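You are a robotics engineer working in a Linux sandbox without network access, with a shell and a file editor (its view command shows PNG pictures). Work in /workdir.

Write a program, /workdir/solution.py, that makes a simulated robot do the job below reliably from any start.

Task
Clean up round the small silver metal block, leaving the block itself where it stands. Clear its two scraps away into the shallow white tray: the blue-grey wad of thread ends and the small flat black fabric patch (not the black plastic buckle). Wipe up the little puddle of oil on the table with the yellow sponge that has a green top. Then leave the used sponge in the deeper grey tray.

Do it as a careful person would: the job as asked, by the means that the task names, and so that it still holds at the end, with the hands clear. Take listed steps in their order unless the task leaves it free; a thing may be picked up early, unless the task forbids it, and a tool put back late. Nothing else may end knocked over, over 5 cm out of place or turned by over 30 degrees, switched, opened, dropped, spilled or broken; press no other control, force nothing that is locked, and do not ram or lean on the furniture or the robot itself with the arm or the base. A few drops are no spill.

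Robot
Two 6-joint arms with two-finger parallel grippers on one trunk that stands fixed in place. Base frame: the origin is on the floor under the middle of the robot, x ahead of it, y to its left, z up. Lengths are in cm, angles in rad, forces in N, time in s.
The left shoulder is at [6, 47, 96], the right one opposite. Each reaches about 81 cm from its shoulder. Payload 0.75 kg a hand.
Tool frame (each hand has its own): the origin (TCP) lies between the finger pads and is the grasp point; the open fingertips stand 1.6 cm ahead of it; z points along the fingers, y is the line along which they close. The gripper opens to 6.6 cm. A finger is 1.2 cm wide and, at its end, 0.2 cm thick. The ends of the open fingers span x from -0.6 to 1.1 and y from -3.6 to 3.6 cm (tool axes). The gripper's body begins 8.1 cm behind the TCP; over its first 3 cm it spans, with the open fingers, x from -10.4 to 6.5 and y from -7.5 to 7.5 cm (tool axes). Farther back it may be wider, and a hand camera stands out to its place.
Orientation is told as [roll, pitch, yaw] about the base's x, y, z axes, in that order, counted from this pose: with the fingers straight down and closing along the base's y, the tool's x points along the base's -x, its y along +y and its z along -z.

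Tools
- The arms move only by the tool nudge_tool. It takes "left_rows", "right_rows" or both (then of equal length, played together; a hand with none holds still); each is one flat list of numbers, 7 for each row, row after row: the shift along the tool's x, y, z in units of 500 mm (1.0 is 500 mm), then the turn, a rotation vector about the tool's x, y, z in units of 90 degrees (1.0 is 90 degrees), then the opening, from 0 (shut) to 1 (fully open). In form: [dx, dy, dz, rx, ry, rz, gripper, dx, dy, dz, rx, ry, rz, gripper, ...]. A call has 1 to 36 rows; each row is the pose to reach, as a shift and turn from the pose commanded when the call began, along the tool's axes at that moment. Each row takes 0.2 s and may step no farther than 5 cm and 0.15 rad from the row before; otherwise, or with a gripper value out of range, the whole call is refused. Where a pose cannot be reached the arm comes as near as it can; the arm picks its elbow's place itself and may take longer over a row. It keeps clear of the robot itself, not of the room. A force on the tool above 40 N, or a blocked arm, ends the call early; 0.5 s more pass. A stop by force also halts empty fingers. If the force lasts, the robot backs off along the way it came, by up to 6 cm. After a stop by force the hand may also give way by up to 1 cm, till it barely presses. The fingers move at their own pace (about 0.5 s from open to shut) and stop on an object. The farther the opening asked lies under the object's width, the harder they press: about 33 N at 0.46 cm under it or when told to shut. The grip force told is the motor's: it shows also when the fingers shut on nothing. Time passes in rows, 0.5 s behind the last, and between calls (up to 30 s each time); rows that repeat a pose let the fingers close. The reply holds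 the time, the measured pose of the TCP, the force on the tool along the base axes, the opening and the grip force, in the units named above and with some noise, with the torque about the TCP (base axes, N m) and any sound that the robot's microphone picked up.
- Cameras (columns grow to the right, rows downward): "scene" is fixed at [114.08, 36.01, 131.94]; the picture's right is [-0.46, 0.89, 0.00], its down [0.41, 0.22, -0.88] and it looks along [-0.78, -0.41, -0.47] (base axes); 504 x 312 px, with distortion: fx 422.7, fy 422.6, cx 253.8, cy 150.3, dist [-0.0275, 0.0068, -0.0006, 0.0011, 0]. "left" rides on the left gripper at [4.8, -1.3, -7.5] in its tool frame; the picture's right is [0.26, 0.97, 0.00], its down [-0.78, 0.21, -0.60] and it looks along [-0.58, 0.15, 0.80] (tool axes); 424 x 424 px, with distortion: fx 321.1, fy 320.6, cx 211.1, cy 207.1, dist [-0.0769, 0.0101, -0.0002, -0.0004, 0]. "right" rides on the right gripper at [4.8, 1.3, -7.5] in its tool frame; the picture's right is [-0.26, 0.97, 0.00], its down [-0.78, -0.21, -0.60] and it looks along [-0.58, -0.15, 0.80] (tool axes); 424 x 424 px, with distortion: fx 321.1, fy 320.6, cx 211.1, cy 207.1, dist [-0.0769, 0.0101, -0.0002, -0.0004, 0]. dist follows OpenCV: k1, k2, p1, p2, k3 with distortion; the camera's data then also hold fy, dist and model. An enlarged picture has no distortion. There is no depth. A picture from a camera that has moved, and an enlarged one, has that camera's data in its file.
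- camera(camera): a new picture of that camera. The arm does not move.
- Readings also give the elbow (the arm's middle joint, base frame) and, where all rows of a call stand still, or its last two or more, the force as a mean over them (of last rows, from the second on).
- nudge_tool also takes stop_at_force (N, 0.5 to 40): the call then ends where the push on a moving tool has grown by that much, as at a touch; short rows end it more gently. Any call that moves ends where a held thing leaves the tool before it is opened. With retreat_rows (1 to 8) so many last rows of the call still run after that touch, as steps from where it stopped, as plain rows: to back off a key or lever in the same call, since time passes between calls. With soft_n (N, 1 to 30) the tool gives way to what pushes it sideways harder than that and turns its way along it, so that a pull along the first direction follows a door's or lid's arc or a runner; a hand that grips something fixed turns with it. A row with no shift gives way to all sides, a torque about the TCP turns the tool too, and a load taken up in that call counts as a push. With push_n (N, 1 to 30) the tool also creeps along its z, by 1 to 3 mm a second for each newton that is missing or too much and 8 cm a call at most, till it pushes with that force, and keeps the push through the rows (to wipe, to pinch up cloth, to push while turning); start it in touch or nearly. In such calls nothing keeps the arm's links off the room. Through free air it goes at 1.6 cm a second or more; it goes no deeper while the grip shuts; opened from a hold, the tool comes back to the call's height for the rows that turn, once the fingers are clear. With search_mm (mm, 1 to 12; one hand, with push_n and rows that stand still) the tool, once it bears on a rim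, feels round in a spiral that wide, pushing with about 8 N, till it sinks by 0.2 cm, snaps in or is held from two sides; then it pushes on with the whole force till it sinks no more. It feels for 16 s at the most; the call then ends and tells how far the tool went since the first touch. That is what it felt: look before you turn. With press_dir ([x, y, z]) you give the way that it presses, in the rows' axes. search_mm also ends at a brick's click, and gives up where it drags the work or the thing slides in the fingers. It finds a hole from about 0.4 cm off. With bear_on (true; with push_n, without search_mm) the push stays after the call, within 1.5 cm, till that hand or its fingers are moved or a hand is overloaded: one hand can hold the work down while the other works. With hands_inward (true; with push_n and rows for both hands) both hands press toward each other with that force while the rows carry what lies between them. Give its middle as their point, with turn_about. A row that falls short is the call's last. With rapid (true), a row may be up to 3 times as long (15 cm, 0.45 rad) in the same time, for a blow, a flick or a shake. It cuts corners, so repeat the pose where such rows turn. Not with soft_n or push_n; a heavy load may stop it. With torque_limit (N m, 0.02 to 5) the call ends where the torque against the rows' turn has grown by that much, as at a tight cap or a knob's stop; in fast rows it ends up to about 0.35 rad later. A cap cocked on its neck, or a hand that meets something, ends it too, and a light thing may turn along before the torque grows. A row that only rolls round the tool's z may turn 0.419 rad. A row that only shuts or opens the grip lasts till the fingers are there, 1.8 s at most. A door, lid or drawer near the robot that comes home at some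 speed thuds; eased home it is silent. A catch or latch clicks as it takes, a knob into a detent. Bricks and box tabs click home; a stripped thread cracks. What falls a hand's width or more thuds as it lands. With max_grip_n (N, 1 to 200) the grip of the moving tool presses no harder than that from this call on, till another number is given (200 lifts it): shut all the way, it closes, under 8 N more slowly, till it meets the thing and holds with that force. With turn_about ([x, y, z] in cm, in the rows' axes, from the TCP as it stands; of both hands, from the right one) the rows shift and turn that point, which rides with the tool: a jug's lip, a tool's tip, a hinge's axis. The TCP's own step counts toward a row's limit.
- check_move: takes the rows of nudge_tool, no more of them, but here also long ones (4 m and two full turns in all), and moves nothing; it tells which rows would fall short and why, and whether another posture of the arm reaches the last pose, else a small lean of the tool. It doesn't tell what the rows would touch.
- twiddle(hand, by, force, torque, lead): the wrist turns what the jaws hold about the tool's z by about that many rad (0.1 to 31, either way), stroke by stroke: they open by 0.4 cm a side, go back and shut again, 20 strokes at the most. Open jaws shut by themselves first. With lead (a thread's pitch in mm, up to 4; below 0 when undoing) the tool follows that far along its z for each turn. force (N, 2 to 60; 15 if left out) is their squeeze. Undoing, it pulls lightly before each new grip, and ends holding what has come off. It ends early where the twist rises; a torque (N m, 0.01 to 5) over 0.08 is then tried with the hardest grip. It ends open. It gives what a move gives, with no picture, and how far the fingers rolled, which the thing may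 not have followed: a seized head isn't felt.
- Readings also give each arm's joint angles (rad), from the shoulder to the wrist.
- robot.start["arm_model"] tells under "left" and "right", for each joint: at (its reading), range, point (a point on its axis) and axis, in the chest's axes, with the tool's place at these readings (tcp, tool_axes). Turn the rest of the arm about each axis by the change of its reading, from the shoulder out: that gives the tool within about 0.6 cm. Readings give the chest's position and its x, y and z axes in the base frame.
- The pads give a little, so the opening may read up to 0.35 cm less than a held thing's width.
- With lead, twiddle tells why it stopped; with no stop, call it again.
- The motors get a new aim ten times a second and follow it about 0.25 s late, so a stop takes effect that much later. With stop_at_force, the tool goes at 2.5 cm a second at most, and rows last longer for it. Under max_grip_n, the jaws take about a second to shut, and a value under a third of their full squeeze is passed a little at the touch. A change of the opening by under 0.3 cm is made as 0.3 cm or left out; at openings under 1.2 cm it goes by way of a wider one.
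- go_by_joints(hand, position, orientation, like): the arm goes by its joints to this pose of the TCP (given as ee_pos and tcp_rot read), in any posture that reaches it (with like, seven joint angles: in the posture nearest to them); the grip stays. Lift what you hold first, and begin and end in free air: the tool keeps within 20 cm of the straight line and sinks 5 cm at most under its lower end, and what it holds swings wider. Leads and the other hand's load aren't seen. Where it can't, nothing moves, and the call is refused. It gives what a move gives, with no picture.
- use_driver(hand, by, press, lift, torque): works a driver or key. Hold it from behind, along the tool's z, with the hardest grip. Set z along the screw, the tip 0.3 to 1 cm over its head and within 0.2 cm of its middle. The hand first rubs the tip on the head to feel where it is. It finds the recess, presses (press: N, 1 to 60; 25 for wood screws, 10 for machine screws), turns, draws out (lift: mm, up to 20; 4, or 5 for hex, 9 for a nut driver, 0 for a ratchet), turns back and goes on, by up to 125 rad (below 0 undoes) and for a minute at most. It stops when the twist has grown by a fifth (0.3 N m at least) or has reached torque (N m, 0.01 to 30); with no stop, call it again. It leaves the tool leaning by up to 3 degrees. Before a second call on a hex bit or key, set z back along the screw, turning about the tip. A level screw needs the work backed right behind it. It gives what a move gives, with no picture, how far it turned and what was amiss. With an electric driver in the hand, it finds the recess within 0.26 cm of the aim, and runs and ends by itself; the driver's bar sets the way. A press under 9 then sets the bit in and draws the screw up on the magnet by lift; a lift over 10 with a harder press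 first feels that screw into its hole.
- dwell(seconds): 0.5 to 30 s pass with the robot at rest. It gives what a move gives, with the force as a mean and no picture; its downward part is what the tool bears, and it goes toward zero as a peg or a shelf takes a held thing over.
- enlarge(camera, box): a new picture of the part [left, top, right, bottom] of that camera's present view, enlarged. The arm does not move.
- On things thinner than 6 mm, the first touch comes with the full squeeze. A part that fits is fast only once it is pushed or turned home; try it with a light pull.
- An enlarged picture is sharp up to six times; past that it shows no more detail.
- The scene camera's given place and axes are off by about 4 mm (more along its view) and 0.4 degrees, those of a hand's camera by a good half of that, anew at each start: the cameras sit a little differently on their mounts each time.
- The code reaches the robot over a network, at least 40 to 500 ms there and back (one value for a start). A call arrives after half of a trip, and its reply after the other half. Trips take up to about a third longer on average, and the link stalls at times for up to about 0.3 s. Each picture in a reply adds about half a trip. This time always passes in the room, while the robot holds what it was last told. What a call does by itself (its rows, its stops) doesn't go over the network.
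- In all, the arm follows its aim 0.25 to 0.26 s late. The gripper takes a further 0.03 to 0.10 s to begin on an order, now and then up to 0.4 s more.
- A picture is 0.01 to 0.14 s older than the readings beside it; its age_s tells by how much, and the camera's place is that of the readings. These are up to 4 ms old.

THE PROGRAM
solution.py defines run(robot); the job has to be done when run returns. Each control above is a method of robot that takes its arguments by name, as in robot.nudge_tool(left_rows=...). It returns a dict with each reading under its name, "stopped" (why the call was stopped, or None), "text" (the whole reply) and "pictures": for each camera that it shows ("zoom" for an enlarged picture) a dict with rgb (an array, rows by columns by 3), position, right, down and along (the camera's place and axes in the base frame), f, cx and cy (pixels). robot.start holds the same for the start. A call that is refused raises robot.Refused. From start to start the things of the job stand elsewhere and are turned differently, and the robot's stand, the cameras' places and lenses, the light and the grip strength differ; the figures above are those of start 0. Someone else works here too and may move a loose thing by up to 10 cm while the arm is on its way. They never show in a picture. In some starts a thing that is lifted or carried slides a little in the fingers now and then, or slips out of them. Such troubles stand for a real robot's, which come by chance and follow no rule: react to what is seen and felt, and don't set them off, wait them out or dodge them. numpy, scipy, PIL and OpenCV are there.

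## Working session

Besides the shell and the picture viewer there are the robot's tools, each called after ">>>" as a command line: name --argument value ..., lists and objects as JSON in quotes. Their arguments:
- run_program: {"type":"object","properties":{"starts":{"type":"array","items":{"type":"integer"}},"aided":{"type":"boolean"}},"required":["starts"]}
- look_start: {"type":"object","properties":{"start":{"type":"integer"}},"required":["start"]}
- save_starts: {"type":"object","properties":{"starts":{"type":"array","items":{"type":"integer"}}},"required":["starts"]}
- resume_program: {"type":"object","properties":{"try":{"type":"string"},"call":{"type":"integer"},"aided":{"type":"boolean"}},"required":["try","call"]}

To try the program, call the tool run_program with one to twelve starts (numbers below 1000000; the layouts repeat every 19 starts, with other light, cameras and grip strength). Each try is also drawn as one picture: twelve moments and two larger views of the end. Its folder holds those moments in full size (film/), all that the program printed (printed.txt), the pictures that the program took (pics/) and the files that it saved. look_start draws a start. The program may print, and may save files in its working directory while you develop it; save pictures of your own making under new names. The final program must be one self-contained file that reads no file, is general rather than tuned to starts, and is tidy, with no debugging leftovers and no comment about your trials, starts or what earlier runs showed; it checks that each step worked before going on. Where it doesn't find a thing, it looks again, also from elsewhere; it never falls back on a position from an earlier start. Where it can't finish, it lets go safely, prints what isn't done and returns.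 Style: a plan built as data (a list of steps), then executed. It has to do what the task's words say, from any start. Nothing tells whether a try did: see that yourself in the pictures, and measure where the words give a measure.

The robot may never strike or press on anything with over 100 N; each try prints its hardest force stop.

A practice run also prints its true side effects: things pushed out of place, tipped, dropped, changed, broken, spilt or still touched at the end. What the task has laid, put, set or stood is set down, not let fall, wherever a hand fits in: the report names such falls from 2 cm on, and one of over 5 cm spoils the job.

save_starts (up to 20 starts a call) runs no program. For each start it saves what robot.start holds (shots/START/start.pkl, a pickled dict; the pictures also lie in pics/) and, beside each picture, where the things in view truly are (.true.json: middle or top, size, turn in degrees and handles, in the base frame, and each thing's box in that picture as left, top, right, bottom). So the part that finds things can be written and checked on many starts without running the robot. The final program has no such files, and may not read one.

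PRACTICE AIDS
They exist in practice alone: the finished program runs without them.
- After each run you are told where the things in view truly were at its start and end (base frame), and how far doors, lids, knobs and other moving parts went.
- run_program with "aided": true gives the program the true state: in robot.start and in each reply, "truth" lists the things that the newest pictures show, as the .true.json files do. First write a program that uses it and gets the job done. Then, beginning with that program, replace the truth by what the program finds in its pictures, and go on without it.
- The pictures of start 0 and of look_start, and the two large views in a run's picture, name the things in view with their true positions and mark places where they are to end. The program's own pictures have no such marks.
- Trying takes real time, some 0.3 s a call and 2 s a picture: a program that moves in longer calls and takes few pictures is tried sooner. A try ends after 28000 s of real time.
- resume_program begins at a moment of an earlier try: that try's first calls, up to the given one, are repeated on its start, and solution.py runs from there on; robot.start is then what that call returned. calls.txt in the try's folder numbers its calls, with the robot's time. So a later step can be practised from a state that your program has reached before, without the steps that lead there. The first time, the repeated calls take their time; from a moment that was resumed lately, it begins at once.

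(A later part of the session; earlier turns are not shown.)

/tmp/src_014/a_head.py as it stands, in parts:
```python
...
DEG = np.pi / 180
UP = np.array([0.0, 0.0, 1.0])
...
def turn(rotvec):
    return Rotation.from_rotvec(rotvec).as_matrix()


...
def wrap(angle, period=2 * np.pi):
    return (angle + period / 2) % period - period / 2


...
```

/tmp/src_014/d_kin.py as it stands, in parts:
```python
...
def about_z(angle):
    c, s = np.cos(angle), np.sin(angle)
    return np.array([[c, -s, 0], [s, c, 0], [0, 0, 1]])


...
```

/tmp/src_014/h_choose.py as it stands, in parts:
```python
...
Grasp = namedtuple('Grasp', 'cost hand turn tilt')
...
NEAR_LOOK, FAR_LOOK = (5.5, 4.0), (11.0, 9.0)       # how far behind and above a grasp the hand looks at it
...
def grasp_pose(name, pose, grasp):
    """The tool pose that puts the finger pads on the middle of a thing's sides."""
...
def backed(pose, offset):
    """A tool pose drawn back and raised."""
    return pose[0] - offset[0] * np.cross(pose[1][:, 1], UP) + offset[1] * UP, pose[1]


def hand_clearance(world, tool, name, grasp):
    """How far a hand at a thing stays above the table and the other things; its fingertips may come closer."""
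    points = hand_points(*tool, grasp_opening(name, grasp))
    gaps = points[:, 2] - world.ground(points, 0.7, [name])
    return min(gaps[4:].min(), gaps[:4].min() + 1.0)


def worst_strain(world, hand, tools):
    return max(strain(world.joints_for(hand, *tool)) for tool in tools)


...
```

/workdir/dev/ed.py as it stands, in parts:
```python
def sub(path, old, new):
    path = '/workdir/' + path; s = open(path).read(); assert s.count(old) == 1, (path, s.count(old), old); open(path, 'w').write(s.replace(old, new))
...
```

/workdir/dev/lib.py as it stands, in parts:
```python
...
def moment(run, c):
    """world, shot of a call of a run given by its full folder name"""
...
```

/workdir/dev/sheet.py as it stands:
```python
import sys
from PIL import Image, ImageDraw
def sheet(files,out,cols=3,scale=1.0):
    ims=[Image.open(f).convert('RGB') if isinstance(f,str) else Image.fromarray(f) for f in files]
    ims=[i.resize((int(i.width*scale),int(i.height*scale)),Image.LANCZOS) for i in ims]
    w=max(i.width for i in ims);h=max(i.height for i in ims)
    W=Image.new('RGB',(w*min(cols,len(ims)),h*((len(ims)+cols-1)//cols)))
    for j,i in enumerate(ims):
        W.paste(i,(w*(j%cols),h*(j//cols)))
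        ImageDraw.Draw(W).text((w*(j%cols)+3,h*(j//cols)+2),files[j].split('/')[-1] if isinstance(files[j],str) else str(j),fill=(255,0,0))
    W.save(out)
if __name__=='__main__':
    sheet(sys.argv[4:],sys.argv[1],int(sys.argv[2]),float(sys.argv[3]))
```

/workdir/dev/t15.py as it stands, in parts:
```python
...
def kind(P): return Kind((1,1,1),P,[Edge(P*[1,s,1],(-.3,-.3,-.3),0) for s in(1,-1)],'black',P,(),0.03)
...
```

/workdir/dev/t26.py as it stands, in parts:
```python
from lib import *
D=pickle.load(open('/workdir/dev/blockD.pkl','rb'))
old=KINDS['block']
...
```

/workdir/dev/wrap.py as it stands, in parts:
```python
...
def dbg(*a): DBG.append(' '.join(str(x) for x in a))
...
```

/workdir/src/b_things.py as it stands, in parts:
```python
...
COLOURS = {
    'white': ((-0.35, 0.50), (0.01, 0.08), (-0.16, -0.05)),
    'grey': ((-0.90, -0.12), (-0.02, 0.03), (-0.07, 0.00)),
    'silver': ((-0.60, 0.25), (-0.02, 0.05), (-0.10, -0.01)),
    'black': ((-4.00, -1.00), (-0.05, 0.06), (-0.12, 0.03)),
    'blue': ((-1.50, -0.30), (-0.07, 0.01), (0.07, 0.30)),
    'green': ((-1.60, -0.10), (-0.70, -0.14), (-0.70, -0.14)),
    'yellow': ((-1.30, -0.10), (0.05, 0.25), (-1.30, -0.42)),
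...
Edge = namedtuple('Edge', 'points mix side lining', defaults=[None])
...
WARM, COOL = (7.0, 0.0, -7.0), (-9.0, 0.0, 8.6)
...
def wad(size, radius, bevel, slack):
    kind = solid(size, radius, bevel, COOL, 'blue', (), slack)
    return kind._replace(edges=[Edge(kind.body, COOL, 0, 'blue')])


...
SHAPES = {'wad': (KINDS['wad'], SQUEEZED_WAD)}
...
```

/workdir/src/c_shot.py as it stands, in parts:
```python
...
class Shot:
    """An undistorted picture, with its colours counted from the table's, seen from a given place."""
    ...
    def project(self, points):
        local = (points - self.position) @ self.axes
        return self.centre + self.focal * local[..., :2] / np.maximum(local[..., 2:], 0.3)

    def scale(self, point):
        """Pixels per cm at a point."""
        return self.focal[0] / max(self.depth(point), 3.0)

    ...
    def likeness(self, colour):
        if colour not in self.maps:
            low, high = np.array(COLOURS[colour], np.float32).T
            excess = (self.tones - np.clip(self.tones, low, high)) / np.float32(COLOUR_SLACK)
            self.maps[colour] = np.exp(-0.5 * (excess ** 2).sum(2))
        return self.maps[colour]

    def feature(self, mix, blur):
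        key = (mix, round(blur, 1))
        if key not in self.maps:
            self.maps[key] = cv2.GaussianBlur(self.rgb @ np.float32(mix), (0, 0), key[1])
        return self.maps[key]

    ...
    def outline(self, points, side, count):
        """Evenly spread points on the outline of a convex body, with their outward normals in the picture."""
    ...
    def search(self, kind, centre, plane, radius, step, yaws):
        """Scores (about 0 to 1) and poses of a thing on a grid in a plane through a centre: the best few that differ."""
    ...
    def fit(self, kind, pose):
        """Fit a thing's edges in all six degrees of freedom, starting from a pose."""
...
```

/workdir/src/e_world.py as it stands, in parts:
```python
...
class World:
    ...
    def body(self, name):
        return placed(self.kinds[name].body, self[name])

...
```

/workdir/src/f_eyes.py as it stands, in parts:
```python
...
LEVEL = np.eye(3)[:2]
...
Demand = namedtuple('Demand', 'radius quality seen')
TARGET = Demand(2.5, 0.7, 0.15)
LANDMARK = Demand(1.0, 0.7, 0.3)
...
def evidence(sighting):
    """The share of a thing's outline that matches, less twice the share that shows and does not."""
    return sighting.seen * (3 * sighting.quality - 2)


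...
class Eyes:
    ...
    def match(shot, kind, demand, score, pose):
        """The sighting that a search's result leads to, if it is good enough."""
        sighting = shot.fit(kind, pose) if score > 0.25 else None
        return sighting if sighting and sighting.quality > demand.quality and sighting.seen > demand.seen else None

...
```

```bash
cd /workdir; cat > dev/t37.py <<'E'
from lib import *
D=pickle.load(open('/tmp/wadset.pkl','rb'))
def mk(o): return Shot(o['pic'],o['cam'],o['pos'],o['axes'],o['parts'],o['things'])
rows=[]
for o in D:
    s=mk(o); p=o['pose']; k=SHAPES['wad'][o['sq']]; near=np.linalg.norm(p[:3]-s.position)<30
    if o['cam']!='scene' and not near: continue
    if o['run'].endswith('4_start39') and o['cam']!='scene': continue
    across=np.linalg.svd((p[:3]-s.position)[None])[2][1:]
    sc,q=s.search(k,p[:3],across,2.5,.25,p[3]+np.array([0,-5,5])*DEG)[0]; f=s.fit(k,q)
    rows.append((f.quality if f else 0,sc,o,q,f))
for cam in (0,1):
  for sq in (0,1):
    a=np.array([r[:2] for r in rows if (r[2]['cam']=='scene')==cam and r[2]['sq']==sq]); print('scene' if cam else 'hand',sq,len(a),np.percentile(a[:,0],[0,5,25,50]),np.percentile(a[:,1],[0,5,25,50]))
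ims=[];seen=set()
for qual,sc,o,q,f in sorted(rows,key=lambda r:r[0]):
    key=(o['run'][-7:],o['cam'],o['sq'])
    if key in seen or len(ims)>=10: continue
    seen.add(key); s=mk(o); p=o['pose']; k=f.kind; print(key,o['c'],round(qual,2),round(sc,2))
    u=s.project(q[:3]+1.5*UP); r=5.5*s.scale(p[:3]); M=np.float32([[125/r,0,125-u[0]*125/r],[0,125/r,125-u[1]*125/r]])
    im=np.uint8(np.clip(cv2.warpAffine(s.rgb*230,M,(250,250)),0,255)); lk=np.uint8(np.dstack([cv2.warpAffine(s.likeness('blue')*255,M,(250,250))]*3)); ft=np.uint8(np.clip(cv2.warpAffine(np.dstack([90+100*(s.feature(COOL,.8)+.4)]*3),M,(250,250)),0,255))
    X,_=s.outline(k.body@(turn(f.offset[3:])@about_z(q[3])).T+q[:3]+f.offset[:3],0,60)
    for v in s.project(X)@M[:,:2].T+M[:,2]: cv2.circle(lk,tuple(v.round().astype(int).tolist()),1,(255,0,0),-1)
    ims.append(np.hstack([im,ft,lk]))
cv2.imwrite('/tmp/s.png',np.vstack([np.hstack(ims[i:i+2]) for i in range(0,len(ims),2)])[...,::-1])
E
python3 dev/t37.py
```

```text
hand 0 90 [0.73 0.76 0.78 0.81] [0.42 0.51 0.59 0.66]
hand 1 30 [0.79 0.81 0.9  1.  ] [0.41 0.44 0.57 0.64]
scene 0 56 [0.75 0.78 0.86 0.95] [0.52 0.58 0.61 0.66]
scene 1 100 [0.76 0.81 1.   1.  ] [0.42 0.48 0.66 0.75]
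('start43', 'right', 0) 58 0.73 0.55
('start15', 'right', 0) 20 0.74 0.58
('start18', 'right', 0) 21 0.74 0.58
('start40', 'scene', 0) 14 0.75 0.62
('_start1', 'right', 0) 22 0.76 0.62
('_start9', 'right', 0) 23 0.76 0.66
('start21', 'scene', 0) 15 0.76 0.61
('start27', 'right', 0) 21 0.76 0.53
('start40', 'right', 0) 22 0.76 0.52
('start41', 'scene', 1) 46 0.76 0.64
```

View /tmp/s.png

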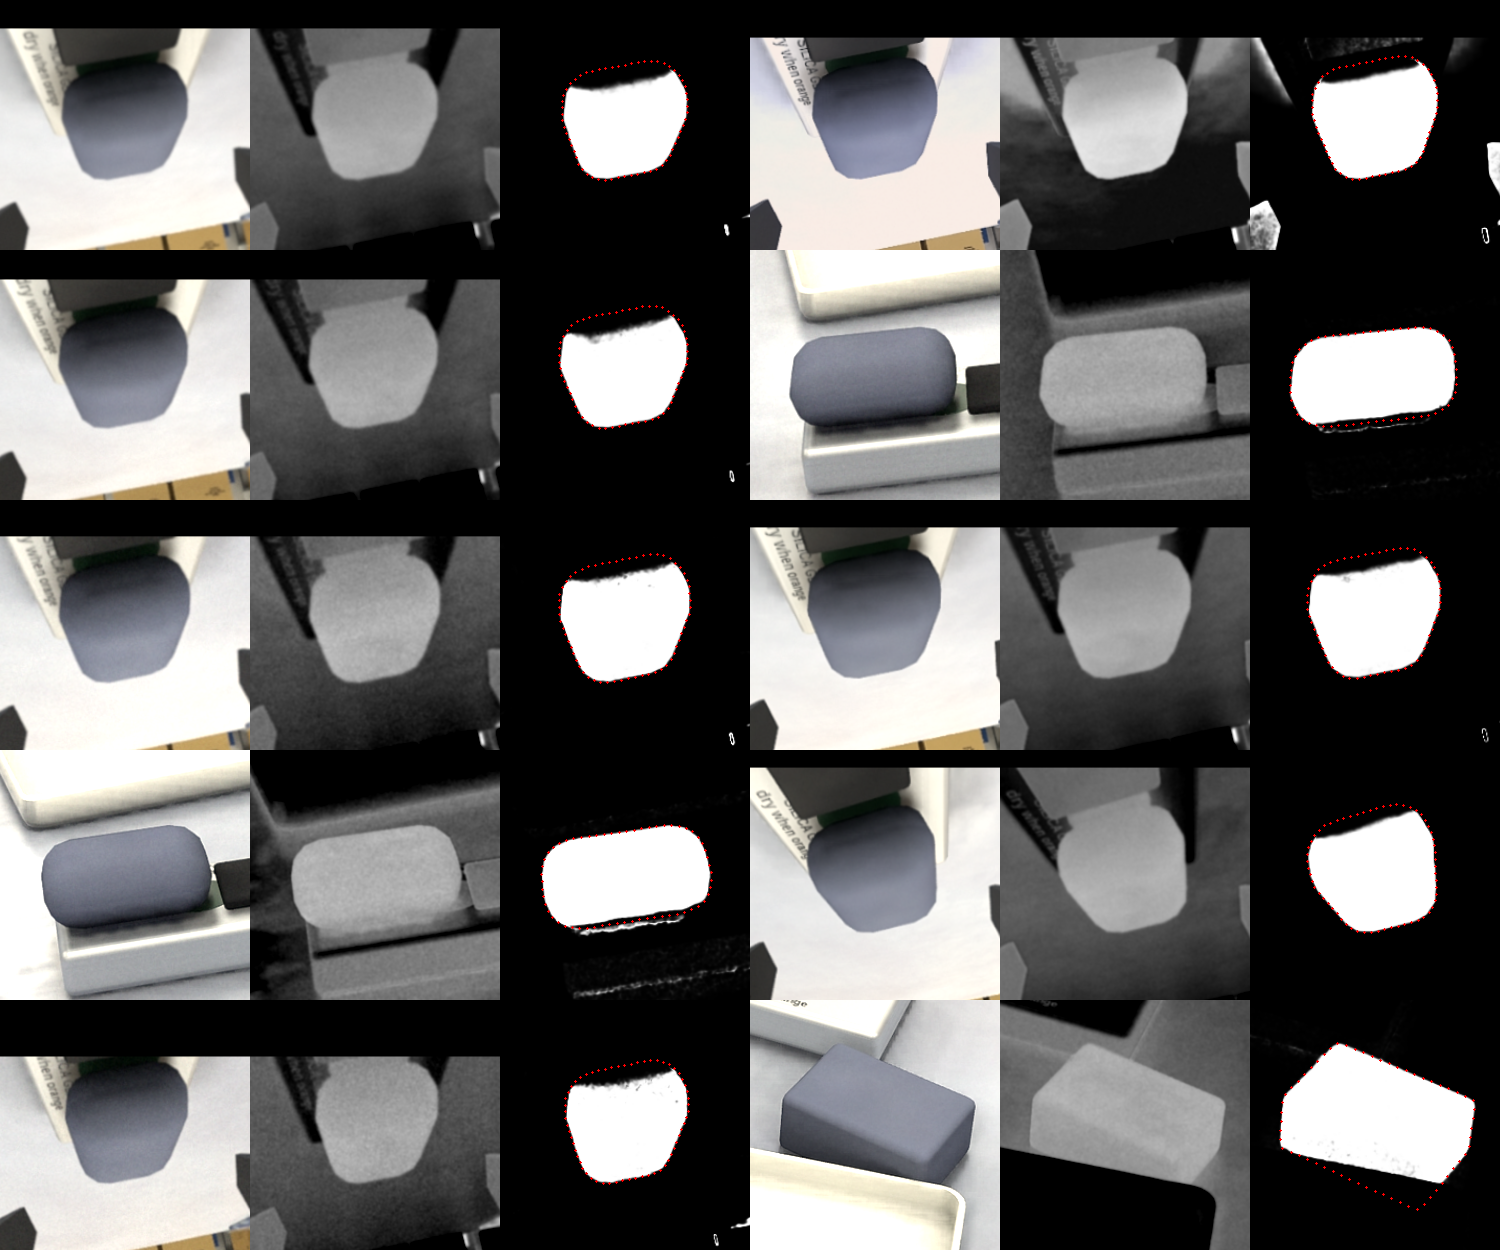

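```bash
cd /workdir; cat > dev/t38.py <<'E'
from lib import *
import collections
D=pickle.load(open('/tmp/wadset.pkl','rb'))
def mk(o): return Shot(o['pic'],o['cam'],o['pos'],o['axes'],o['parts'],o['things'])
COLOURS['b1']=((-2.6,-.3),(-.07,.02),(.07,.3)); COLOURS['b2']=((-2.6,-.3),(-.07,.02),(.04,.3))
V={'base':('blue',()),'black':('blue',('black',)),'b1':('b1',()),'b2':('b2',())}
R=collections.defaultdict(list); part=int(sys.argv[1])
for n,o in enumerate([o for o in D if o['sq']==part]):
    s=mk(o); p=o['pose']; near=np.linalg.norm(p[:3]-s.position)<30
    if o['cam']!='scene' and (not near or o['run'].endswith('4_start39') or n%2): continue
    across=np.linalg.svd((p[:3]-s.position)[None])[2][1:]
    for v,(lin,hid) in V.items():
        ks=[k._replace(edges=[Edge(k.body,COOL,0,lin)],hidden_by=hid) for k in SHAPES['wad']]; k=ks[part]
        sc,q=s.search(k,p[:3],across,2.5,.25,p[3]+np.array([0,-5,5])*DEG)[0]; f=s.fit(k,q); r=np.linalg.norm(p[:3]-s.position)
        wrong=[-2]
        if o['cam']=='scene':
          for k in ks:
            for _,q2 in s.search(k,p[:3],LEVEL,2.4,.4,p[3]+np.arange(30,151,10)*DEG)[:2]:
                g=s.fit(k,q2)
                if g and abs(wrap(q2[3]+g.offset[5]-p[3],np.pi))>15*DEG: wrong.append(evidence(g))
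        R['scene' if o['cam']=='scene' else 'hand',v].append([f.quality,f.seen,sc,evidence(f)-max(wrong),abs(wrap(q[3]+f.offset[5]-p[3],np.pi))/DEG,100*(np.linalg.norm(q[:3]+f.offset[:3]-s.position)-r)/r] if f else [0]*6)
for k in sorted(R):
    a=np.array(R[k]); P=np.percentile; print(k,len(a),'q',P(a[:,0],[0,10,50]),'seen',P(a[:,1],[0,50]),'score',P(a[:,2],[0,50]),'margin',P(a[:,3],[0,10]),'yaw',P(a[:,4],[90,100]),'range',P(a[:,5],[10,50,90]))
E
(python3 dev/t38.py 0 > /tmp/o0 & python3 dev/t38.py 1 > /tmp/o1; wait); cat /tmp/o0 /tmp/o1
```

```text
('hand', 'b1') 39 q [0.8  0.81 0.82] seen [0.51 1.  ] score [0.42 0.66] margin [2.4  2.42] yaw [0.81 1.62] range [-1.77  0.9   3.78]
('hand', 'b2') 39 q [0.8  0.81 0.83] seen [0.51 1.  ] score [0.43 0.67] margin [2.4  2.42] yaw [0.82 1.63] range [-1.76  0.9   3.78]
('hand', 'base') 39 q [0.73 0.76 0.79] seen [0.51 1.  ] score [0.42 0.66] margin [2.2  2.27] yaw [0.83 1.62] range [-1.74  0.92  3.8 ]
('hand', 'black') 39 q [0.79 0.79 0.81] seen [0.51 0.91] score [0.51 0.68] margin [2.32 2.34] yaw [0.84 1.62] range [-1.74  0.95  3.8 ]
('scene', 'b1') 56 q [0.78 0.9  0.98] seen [1. 1.] score [0.61 0.71] margin [0.73 0.85] yaw [1.89 2.81] range [0.21 0.8  1.37]
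('scene', 'b2') 56 q [0.82 0.87 0.94] seen [1. 1.] score [0.57 0.7 ] margin [0.33 0.6 ] yaw [1.92 2.72] range [0.09 0.81 1.36]
('scene', 'base') 56 q [0.75 0.8  0.95] seen [1. 1.] score [0.52 0.66] margin [0.4  0.61] yaw [1.96 3.03] range [0.22 0.61 1.35]
('scene', 'black') 56 q [0.76 0.89 1.  ] seen [0.42 0.65] score [0.59 0.7 ] margin [0.13 0.53] yaw [2.5  3.21] range [0.2  0.78 1.88]
('hand', 'b1') 14 q [0.84 0.87 1.  ] seen [0.42 0.68] score [0.41 0.63] margin [2.42 2.44] yaw [1.1  1.82] range [-2.86  1.07  2.59]
('hand', 'b2') 14 q [0.73 0.84 1.  ] seen [0.42 0.68] score [0.41 0.62] margin [2.1  2.43] yaw [1.09 1.82] range [-2.6   1.05  2.58]
('hand', 'base') 14 q [0.79 0.83 1.  ] seen [0.42 0.68] score [0.41 0.63] margin [2.32 2.41] yaw [1.09 1.66] range [-2.83  1.04  2.59]
('hand', 'black') 14 q [0.82 0.9  1.  ] seen [0.42 0.68] score [0.42 0.63] margin [2.35 2.42] yaw [1.06 1.66] range [-2.48  1.04  2.59]
('scene', 'b1') 100 q [0.76 0.81 1.  ] seen [0.85 1.  ] score [0.42 0.75] margin [0.45 0.67] yaw [1.21 2.44] range [-0.28  0.44  1.05]
('scene', 'b2') 100 q [0.76 0.81 1.  ] seen [0.85 1.  ] score [0.46 0.88] margin [0.5  0.68] yaw [1.3  2.58] range [-0.32  0.38  1.02]
('scene', 'base') 100 q [0.76 0.81 1.  ] seen [0.85 1.  ] score [0.42 0.75] margin [0.45 0.67] yaw [1.22 2.44] range [-0.28  0.44  1.05]
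('scene', 'black') 100 q [0.75 0.79 1.  ] seen [0.41 0.74] score [0.44 0.74] margin [0.42 0.6 ] yaw [1.55 4.22] range [-0.51  0.5   1.19]
```

```bash
cd /workdir; cat > /tmp/e.py <<'E'
import sys; sys.path.insert(0,'/workdir/dev')
from ed import *
sub('src/b_things.py',"""    'green': ((""","""    'shaded blue': ((-2.60, -0.30), (-0.07, 0.02), (0.07, 0.30)),
    'green': ((""")
sub('src/b_things.py',"Edge(kind.body, COOL, 0, 'blue')","Edge(kind.body, COOL, 0, 'shaded blue')")
sub('src/f_eyes.py',"TARGET = Demand(2.5, 0.7, 0.15)","TARGET = Demand(2.5, 0.65, 0.15)")
E
python3 /tmp/e.py
for s in 41 42 43 46; do echo $s; tac runs/016_start$s/dbg.txt | grep -E 'adopt (patch|wad)' | grep -m1 -E "adopt $([ $s = 41 ] && echo wad || echo patch)" | cut -c1-250; done
f=""; for s in 41 42 43 46; do c=$(tac runs/016_start$s/dbg.txt | grep -m1 -E "adopt $([ $s = 41 ] && echo wad || echo patch)" | cut -d' ' -f1); f="$f runs/016_start$s/d$(printf %03d $c).jpg"; done; python3 dev/sheet.py /tmp/s.png 2 1.2 $f
```

```text
41
94 adopt wad True wad *0.66/0.77/1.0 *0.66/0.78/1.0 *0.35/0.52/1.0 0.40/0.55/1.0 0.41/0.50/1.0 0.35/0.53/1.0 0.37/0.48/1.0 x0 [ 69.61 -17.49  80.     2.95] T[69.6, -17.6, 81.5]y169^82.9
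42
132 adopt patch True patch 0.39/0.82/0.6 0.39/0.60/0.6 0.40/0.48/0.8 0.29/0.63/0.6 0.28/0.48/0.8 x6 [ 54.24 -23.81  80.01   3.04] T[58.0, -24.4, 83.7]y-5.0t1
43
184 adopt patch True patch 0.35/0.82/1.0 0.41/0.62/1.0 0.38/0.62/1.0 0.35/0.62/1.0 0.40/0.78/1.0 0.39/0.63/1.0 0.35/0.63/1.0 0.34/0.57/1.0 0.34/0.76/1.0 x14 [78.31 12.83 80.02  3.17] T[62.3, -20.0, 81.3]y57.0t20
46
183 adopt patch True patch 0.36/0.94/0.4 x0 [77.22  6.96 80.   -0.01] T[55.0, -24.1, 81.2]y15.0t29
```

View /tmp/s.png

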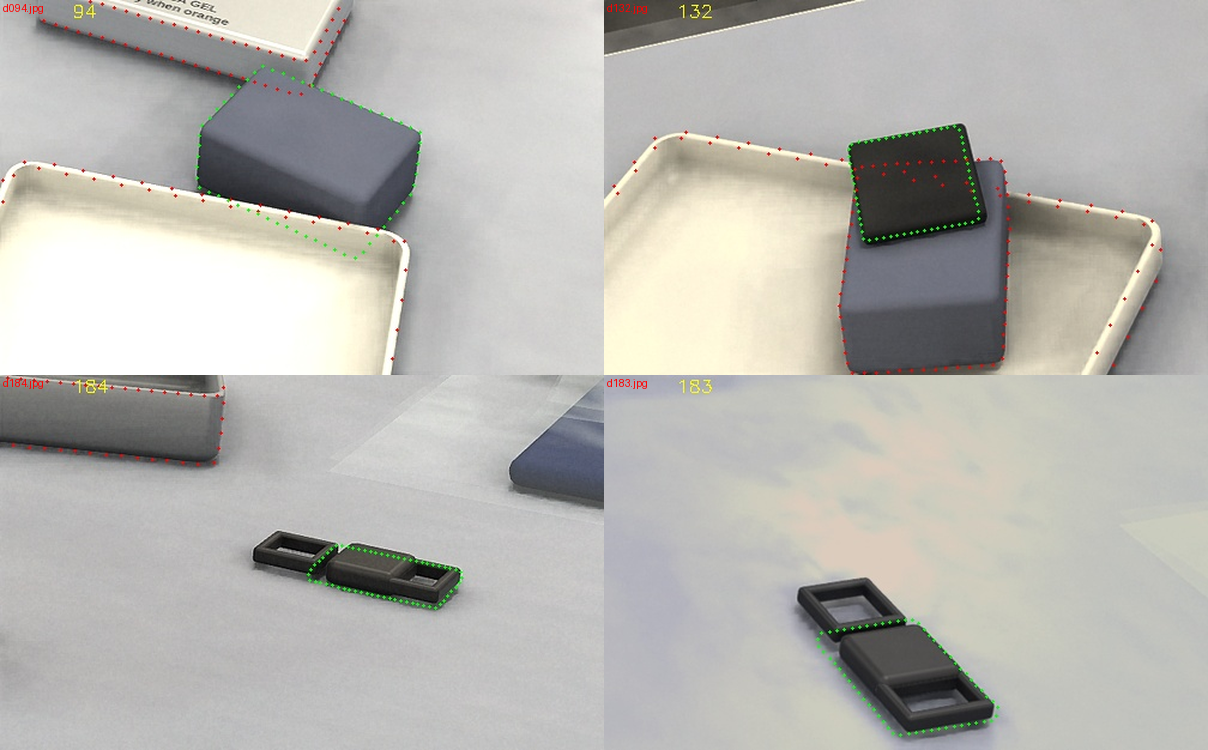

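```bash
cd /workdir; python3 - <<'E'
import glob,re,collections,numpy as np
R=collections.defaultdict(list)
for f in sorted(glob.glob('runs/01[3456]_*/dbg.txt')):
    for l in open(f):
        m=re.match(r'(\d+) adopt (wad|patch|sponge|block|white tray|grey tray) True (.*)',l)
        if m and not (m[2]=='wad' and '016' not in f and '015' not in f) and not (m[2]=='patch' and f[5:16] in('016_start42','016_start43','016_start46')):
            q=[(float(b),float(a)) for a,b in re.findall(r'(\d\.\d\d)/(\d\.\d\d)/',m[3])]
            best=max(x[0] for x in q); R[m[2]].append(max(s for x,s in q if x>best-.03))
for k,v in R.items(): print(k,len(v),np.percentile(v,[0,2,10,50]))
E
cat > dev/t39.py <<'E'
from lib import *
w,e,s=moment('016_start41',94); print(w['wad'])
for tilt in (20,30,40,50):
    for t in (180,150,210,0,30,-30):
        g=Grasp(0,'right',t*DEG,tilt*DEG); tool=grasp_pose('wad',w['wad'],g)
        st=worst_strain(w,'right',[tool,backed(tool,(0,4)),backed(tool,NEAR_LOOK)])
        if st<1.5: print(tilt,t,round(st,2),round(hand_clearance(w,tool,'wad',g),2))
E
python3 dev/t39.py; for s in 43 46; do grep -A12 '>> DROP patch' runs/016_start$s/dbg.txt | head -0; sed -n '/>> DROP patch/,$p' runs/016_start$s/dbg.txt | grep -E 'adopt patch' | head -6 | cut -c1-200; done
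```

```text
block 118 [0.51   0.5468 0.66   0.765 ]
sponge 152 [0.47   0.5514 0.741  0.84  ]
white tray 224 [0.27   0.3946 0.49   0.685 ]
grey tray 171 [0.4   0.418 0.45  0.55 ]
patch 120 [0.42 0.6  0.71 0.83]
wad 91 [0.29 0.38 0.52 0.73]
[ 69.61 -17.49  80.     2.95]
40 180 1.27 0.08
40 210 0.53 0.08
50 180 0.56 -0.23
50 210 1.22 0.08
143 adopt patch False patch 0.05 0.25/0.71/1.0 0.25/0.43/1.0 0.16/0.70/1.0 0.18/0.29/1.0 0.26/0.71/1.0 0.26/0.40/1.0 0.24/0.69/1.0 0.21/0.69/1.0 0.26/0.34/1.0 0.26/0.41/1.0 0.24/0.68/1.0 0.15/0.69/1.0
145 adopt patch False patch 0.25/0.70/1.0 0.25/0.40/1.0 0.15/0.71/1.0 0.18/0.28/1.0 x164 x164  T[62.3, -20.0, 81.3]y57.0t20
148 adopt patch False patch 0.46/0.68/1.0 0.48/0.56/1.0 0.43/0.53/1.0 0.43/0.50/1.0 0.48/0.56/1.0 0.47/0.68/1.0 0.44/0.71/1.0 0.44/0.54/1.0 x63  T[62.3, -20.0, 81.3]y57.0t20
152 adopt patch False  T[62.3, -20.0, 81.3]y57.0t20
157 adopt patch True patch 0.41/0.64/1.0 0.39/0.64/1.0 0.35/0.83/1.0 0.35/0.68/1.0 0.26/0.71/1.0 0.25/0.38/1.0 0.22/0.33/1.0 0.23/0.68/1.0 0.20/0.29/1.0 0.21/0.29/1.0 0.16/0.23/1.0 0.15/0.23/1.0 x15 [
166 adopt patch True patch 0.35/0.84/1.0 0.41/0.62/1.0 0.38/0.64/1.0 0.35/0.62/1.0 0.35/0.55/1.0 0.40/0.63/1.0 0.37/0.63/1.0 0.34/0.48/1.0 0.34/0.76/1.0 x15 [78.28 12.93 80.01  3.17] T[62.3, -20.0, 81
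106 adopt patch False patch 0.35/0.44/1.0 0.37/0.43/1.0 0.28/0.42/1.0 0.26/0.44/1.0  T[55.0, -24.1, 81.2]y15.0t29
107 adopt patch False  T[55.0, -24.1, 81.2]y15.0t29
110 adopt patch False patch 0.47/0.55/1.0 0.38/0.76/1.0 0.36/0.79/1.0 0.37/0.59/1.0 x215  T[55.0, -24.1, 81.2]y15.0t29
114 adopt patch False  T[55.0, -24.1, 81.2]y15.0t29
116 adopt patch False  T[55.0, -24.1, 81.2]y15.0t29
119 adopt patch True patch 0.49/0.79/1.0 0.39/0.62/1.0 0.42/0.81/1.0 0.41/0.79/1.0 0.49/0.79/1.0 0.39/0.62/1.0 0.42/0.81/1.0 0.41/0.79/1.0 x14 [78.17  5.44 80.    3.16] T[55.0, -24.1, 81.2]y15.0t29
```

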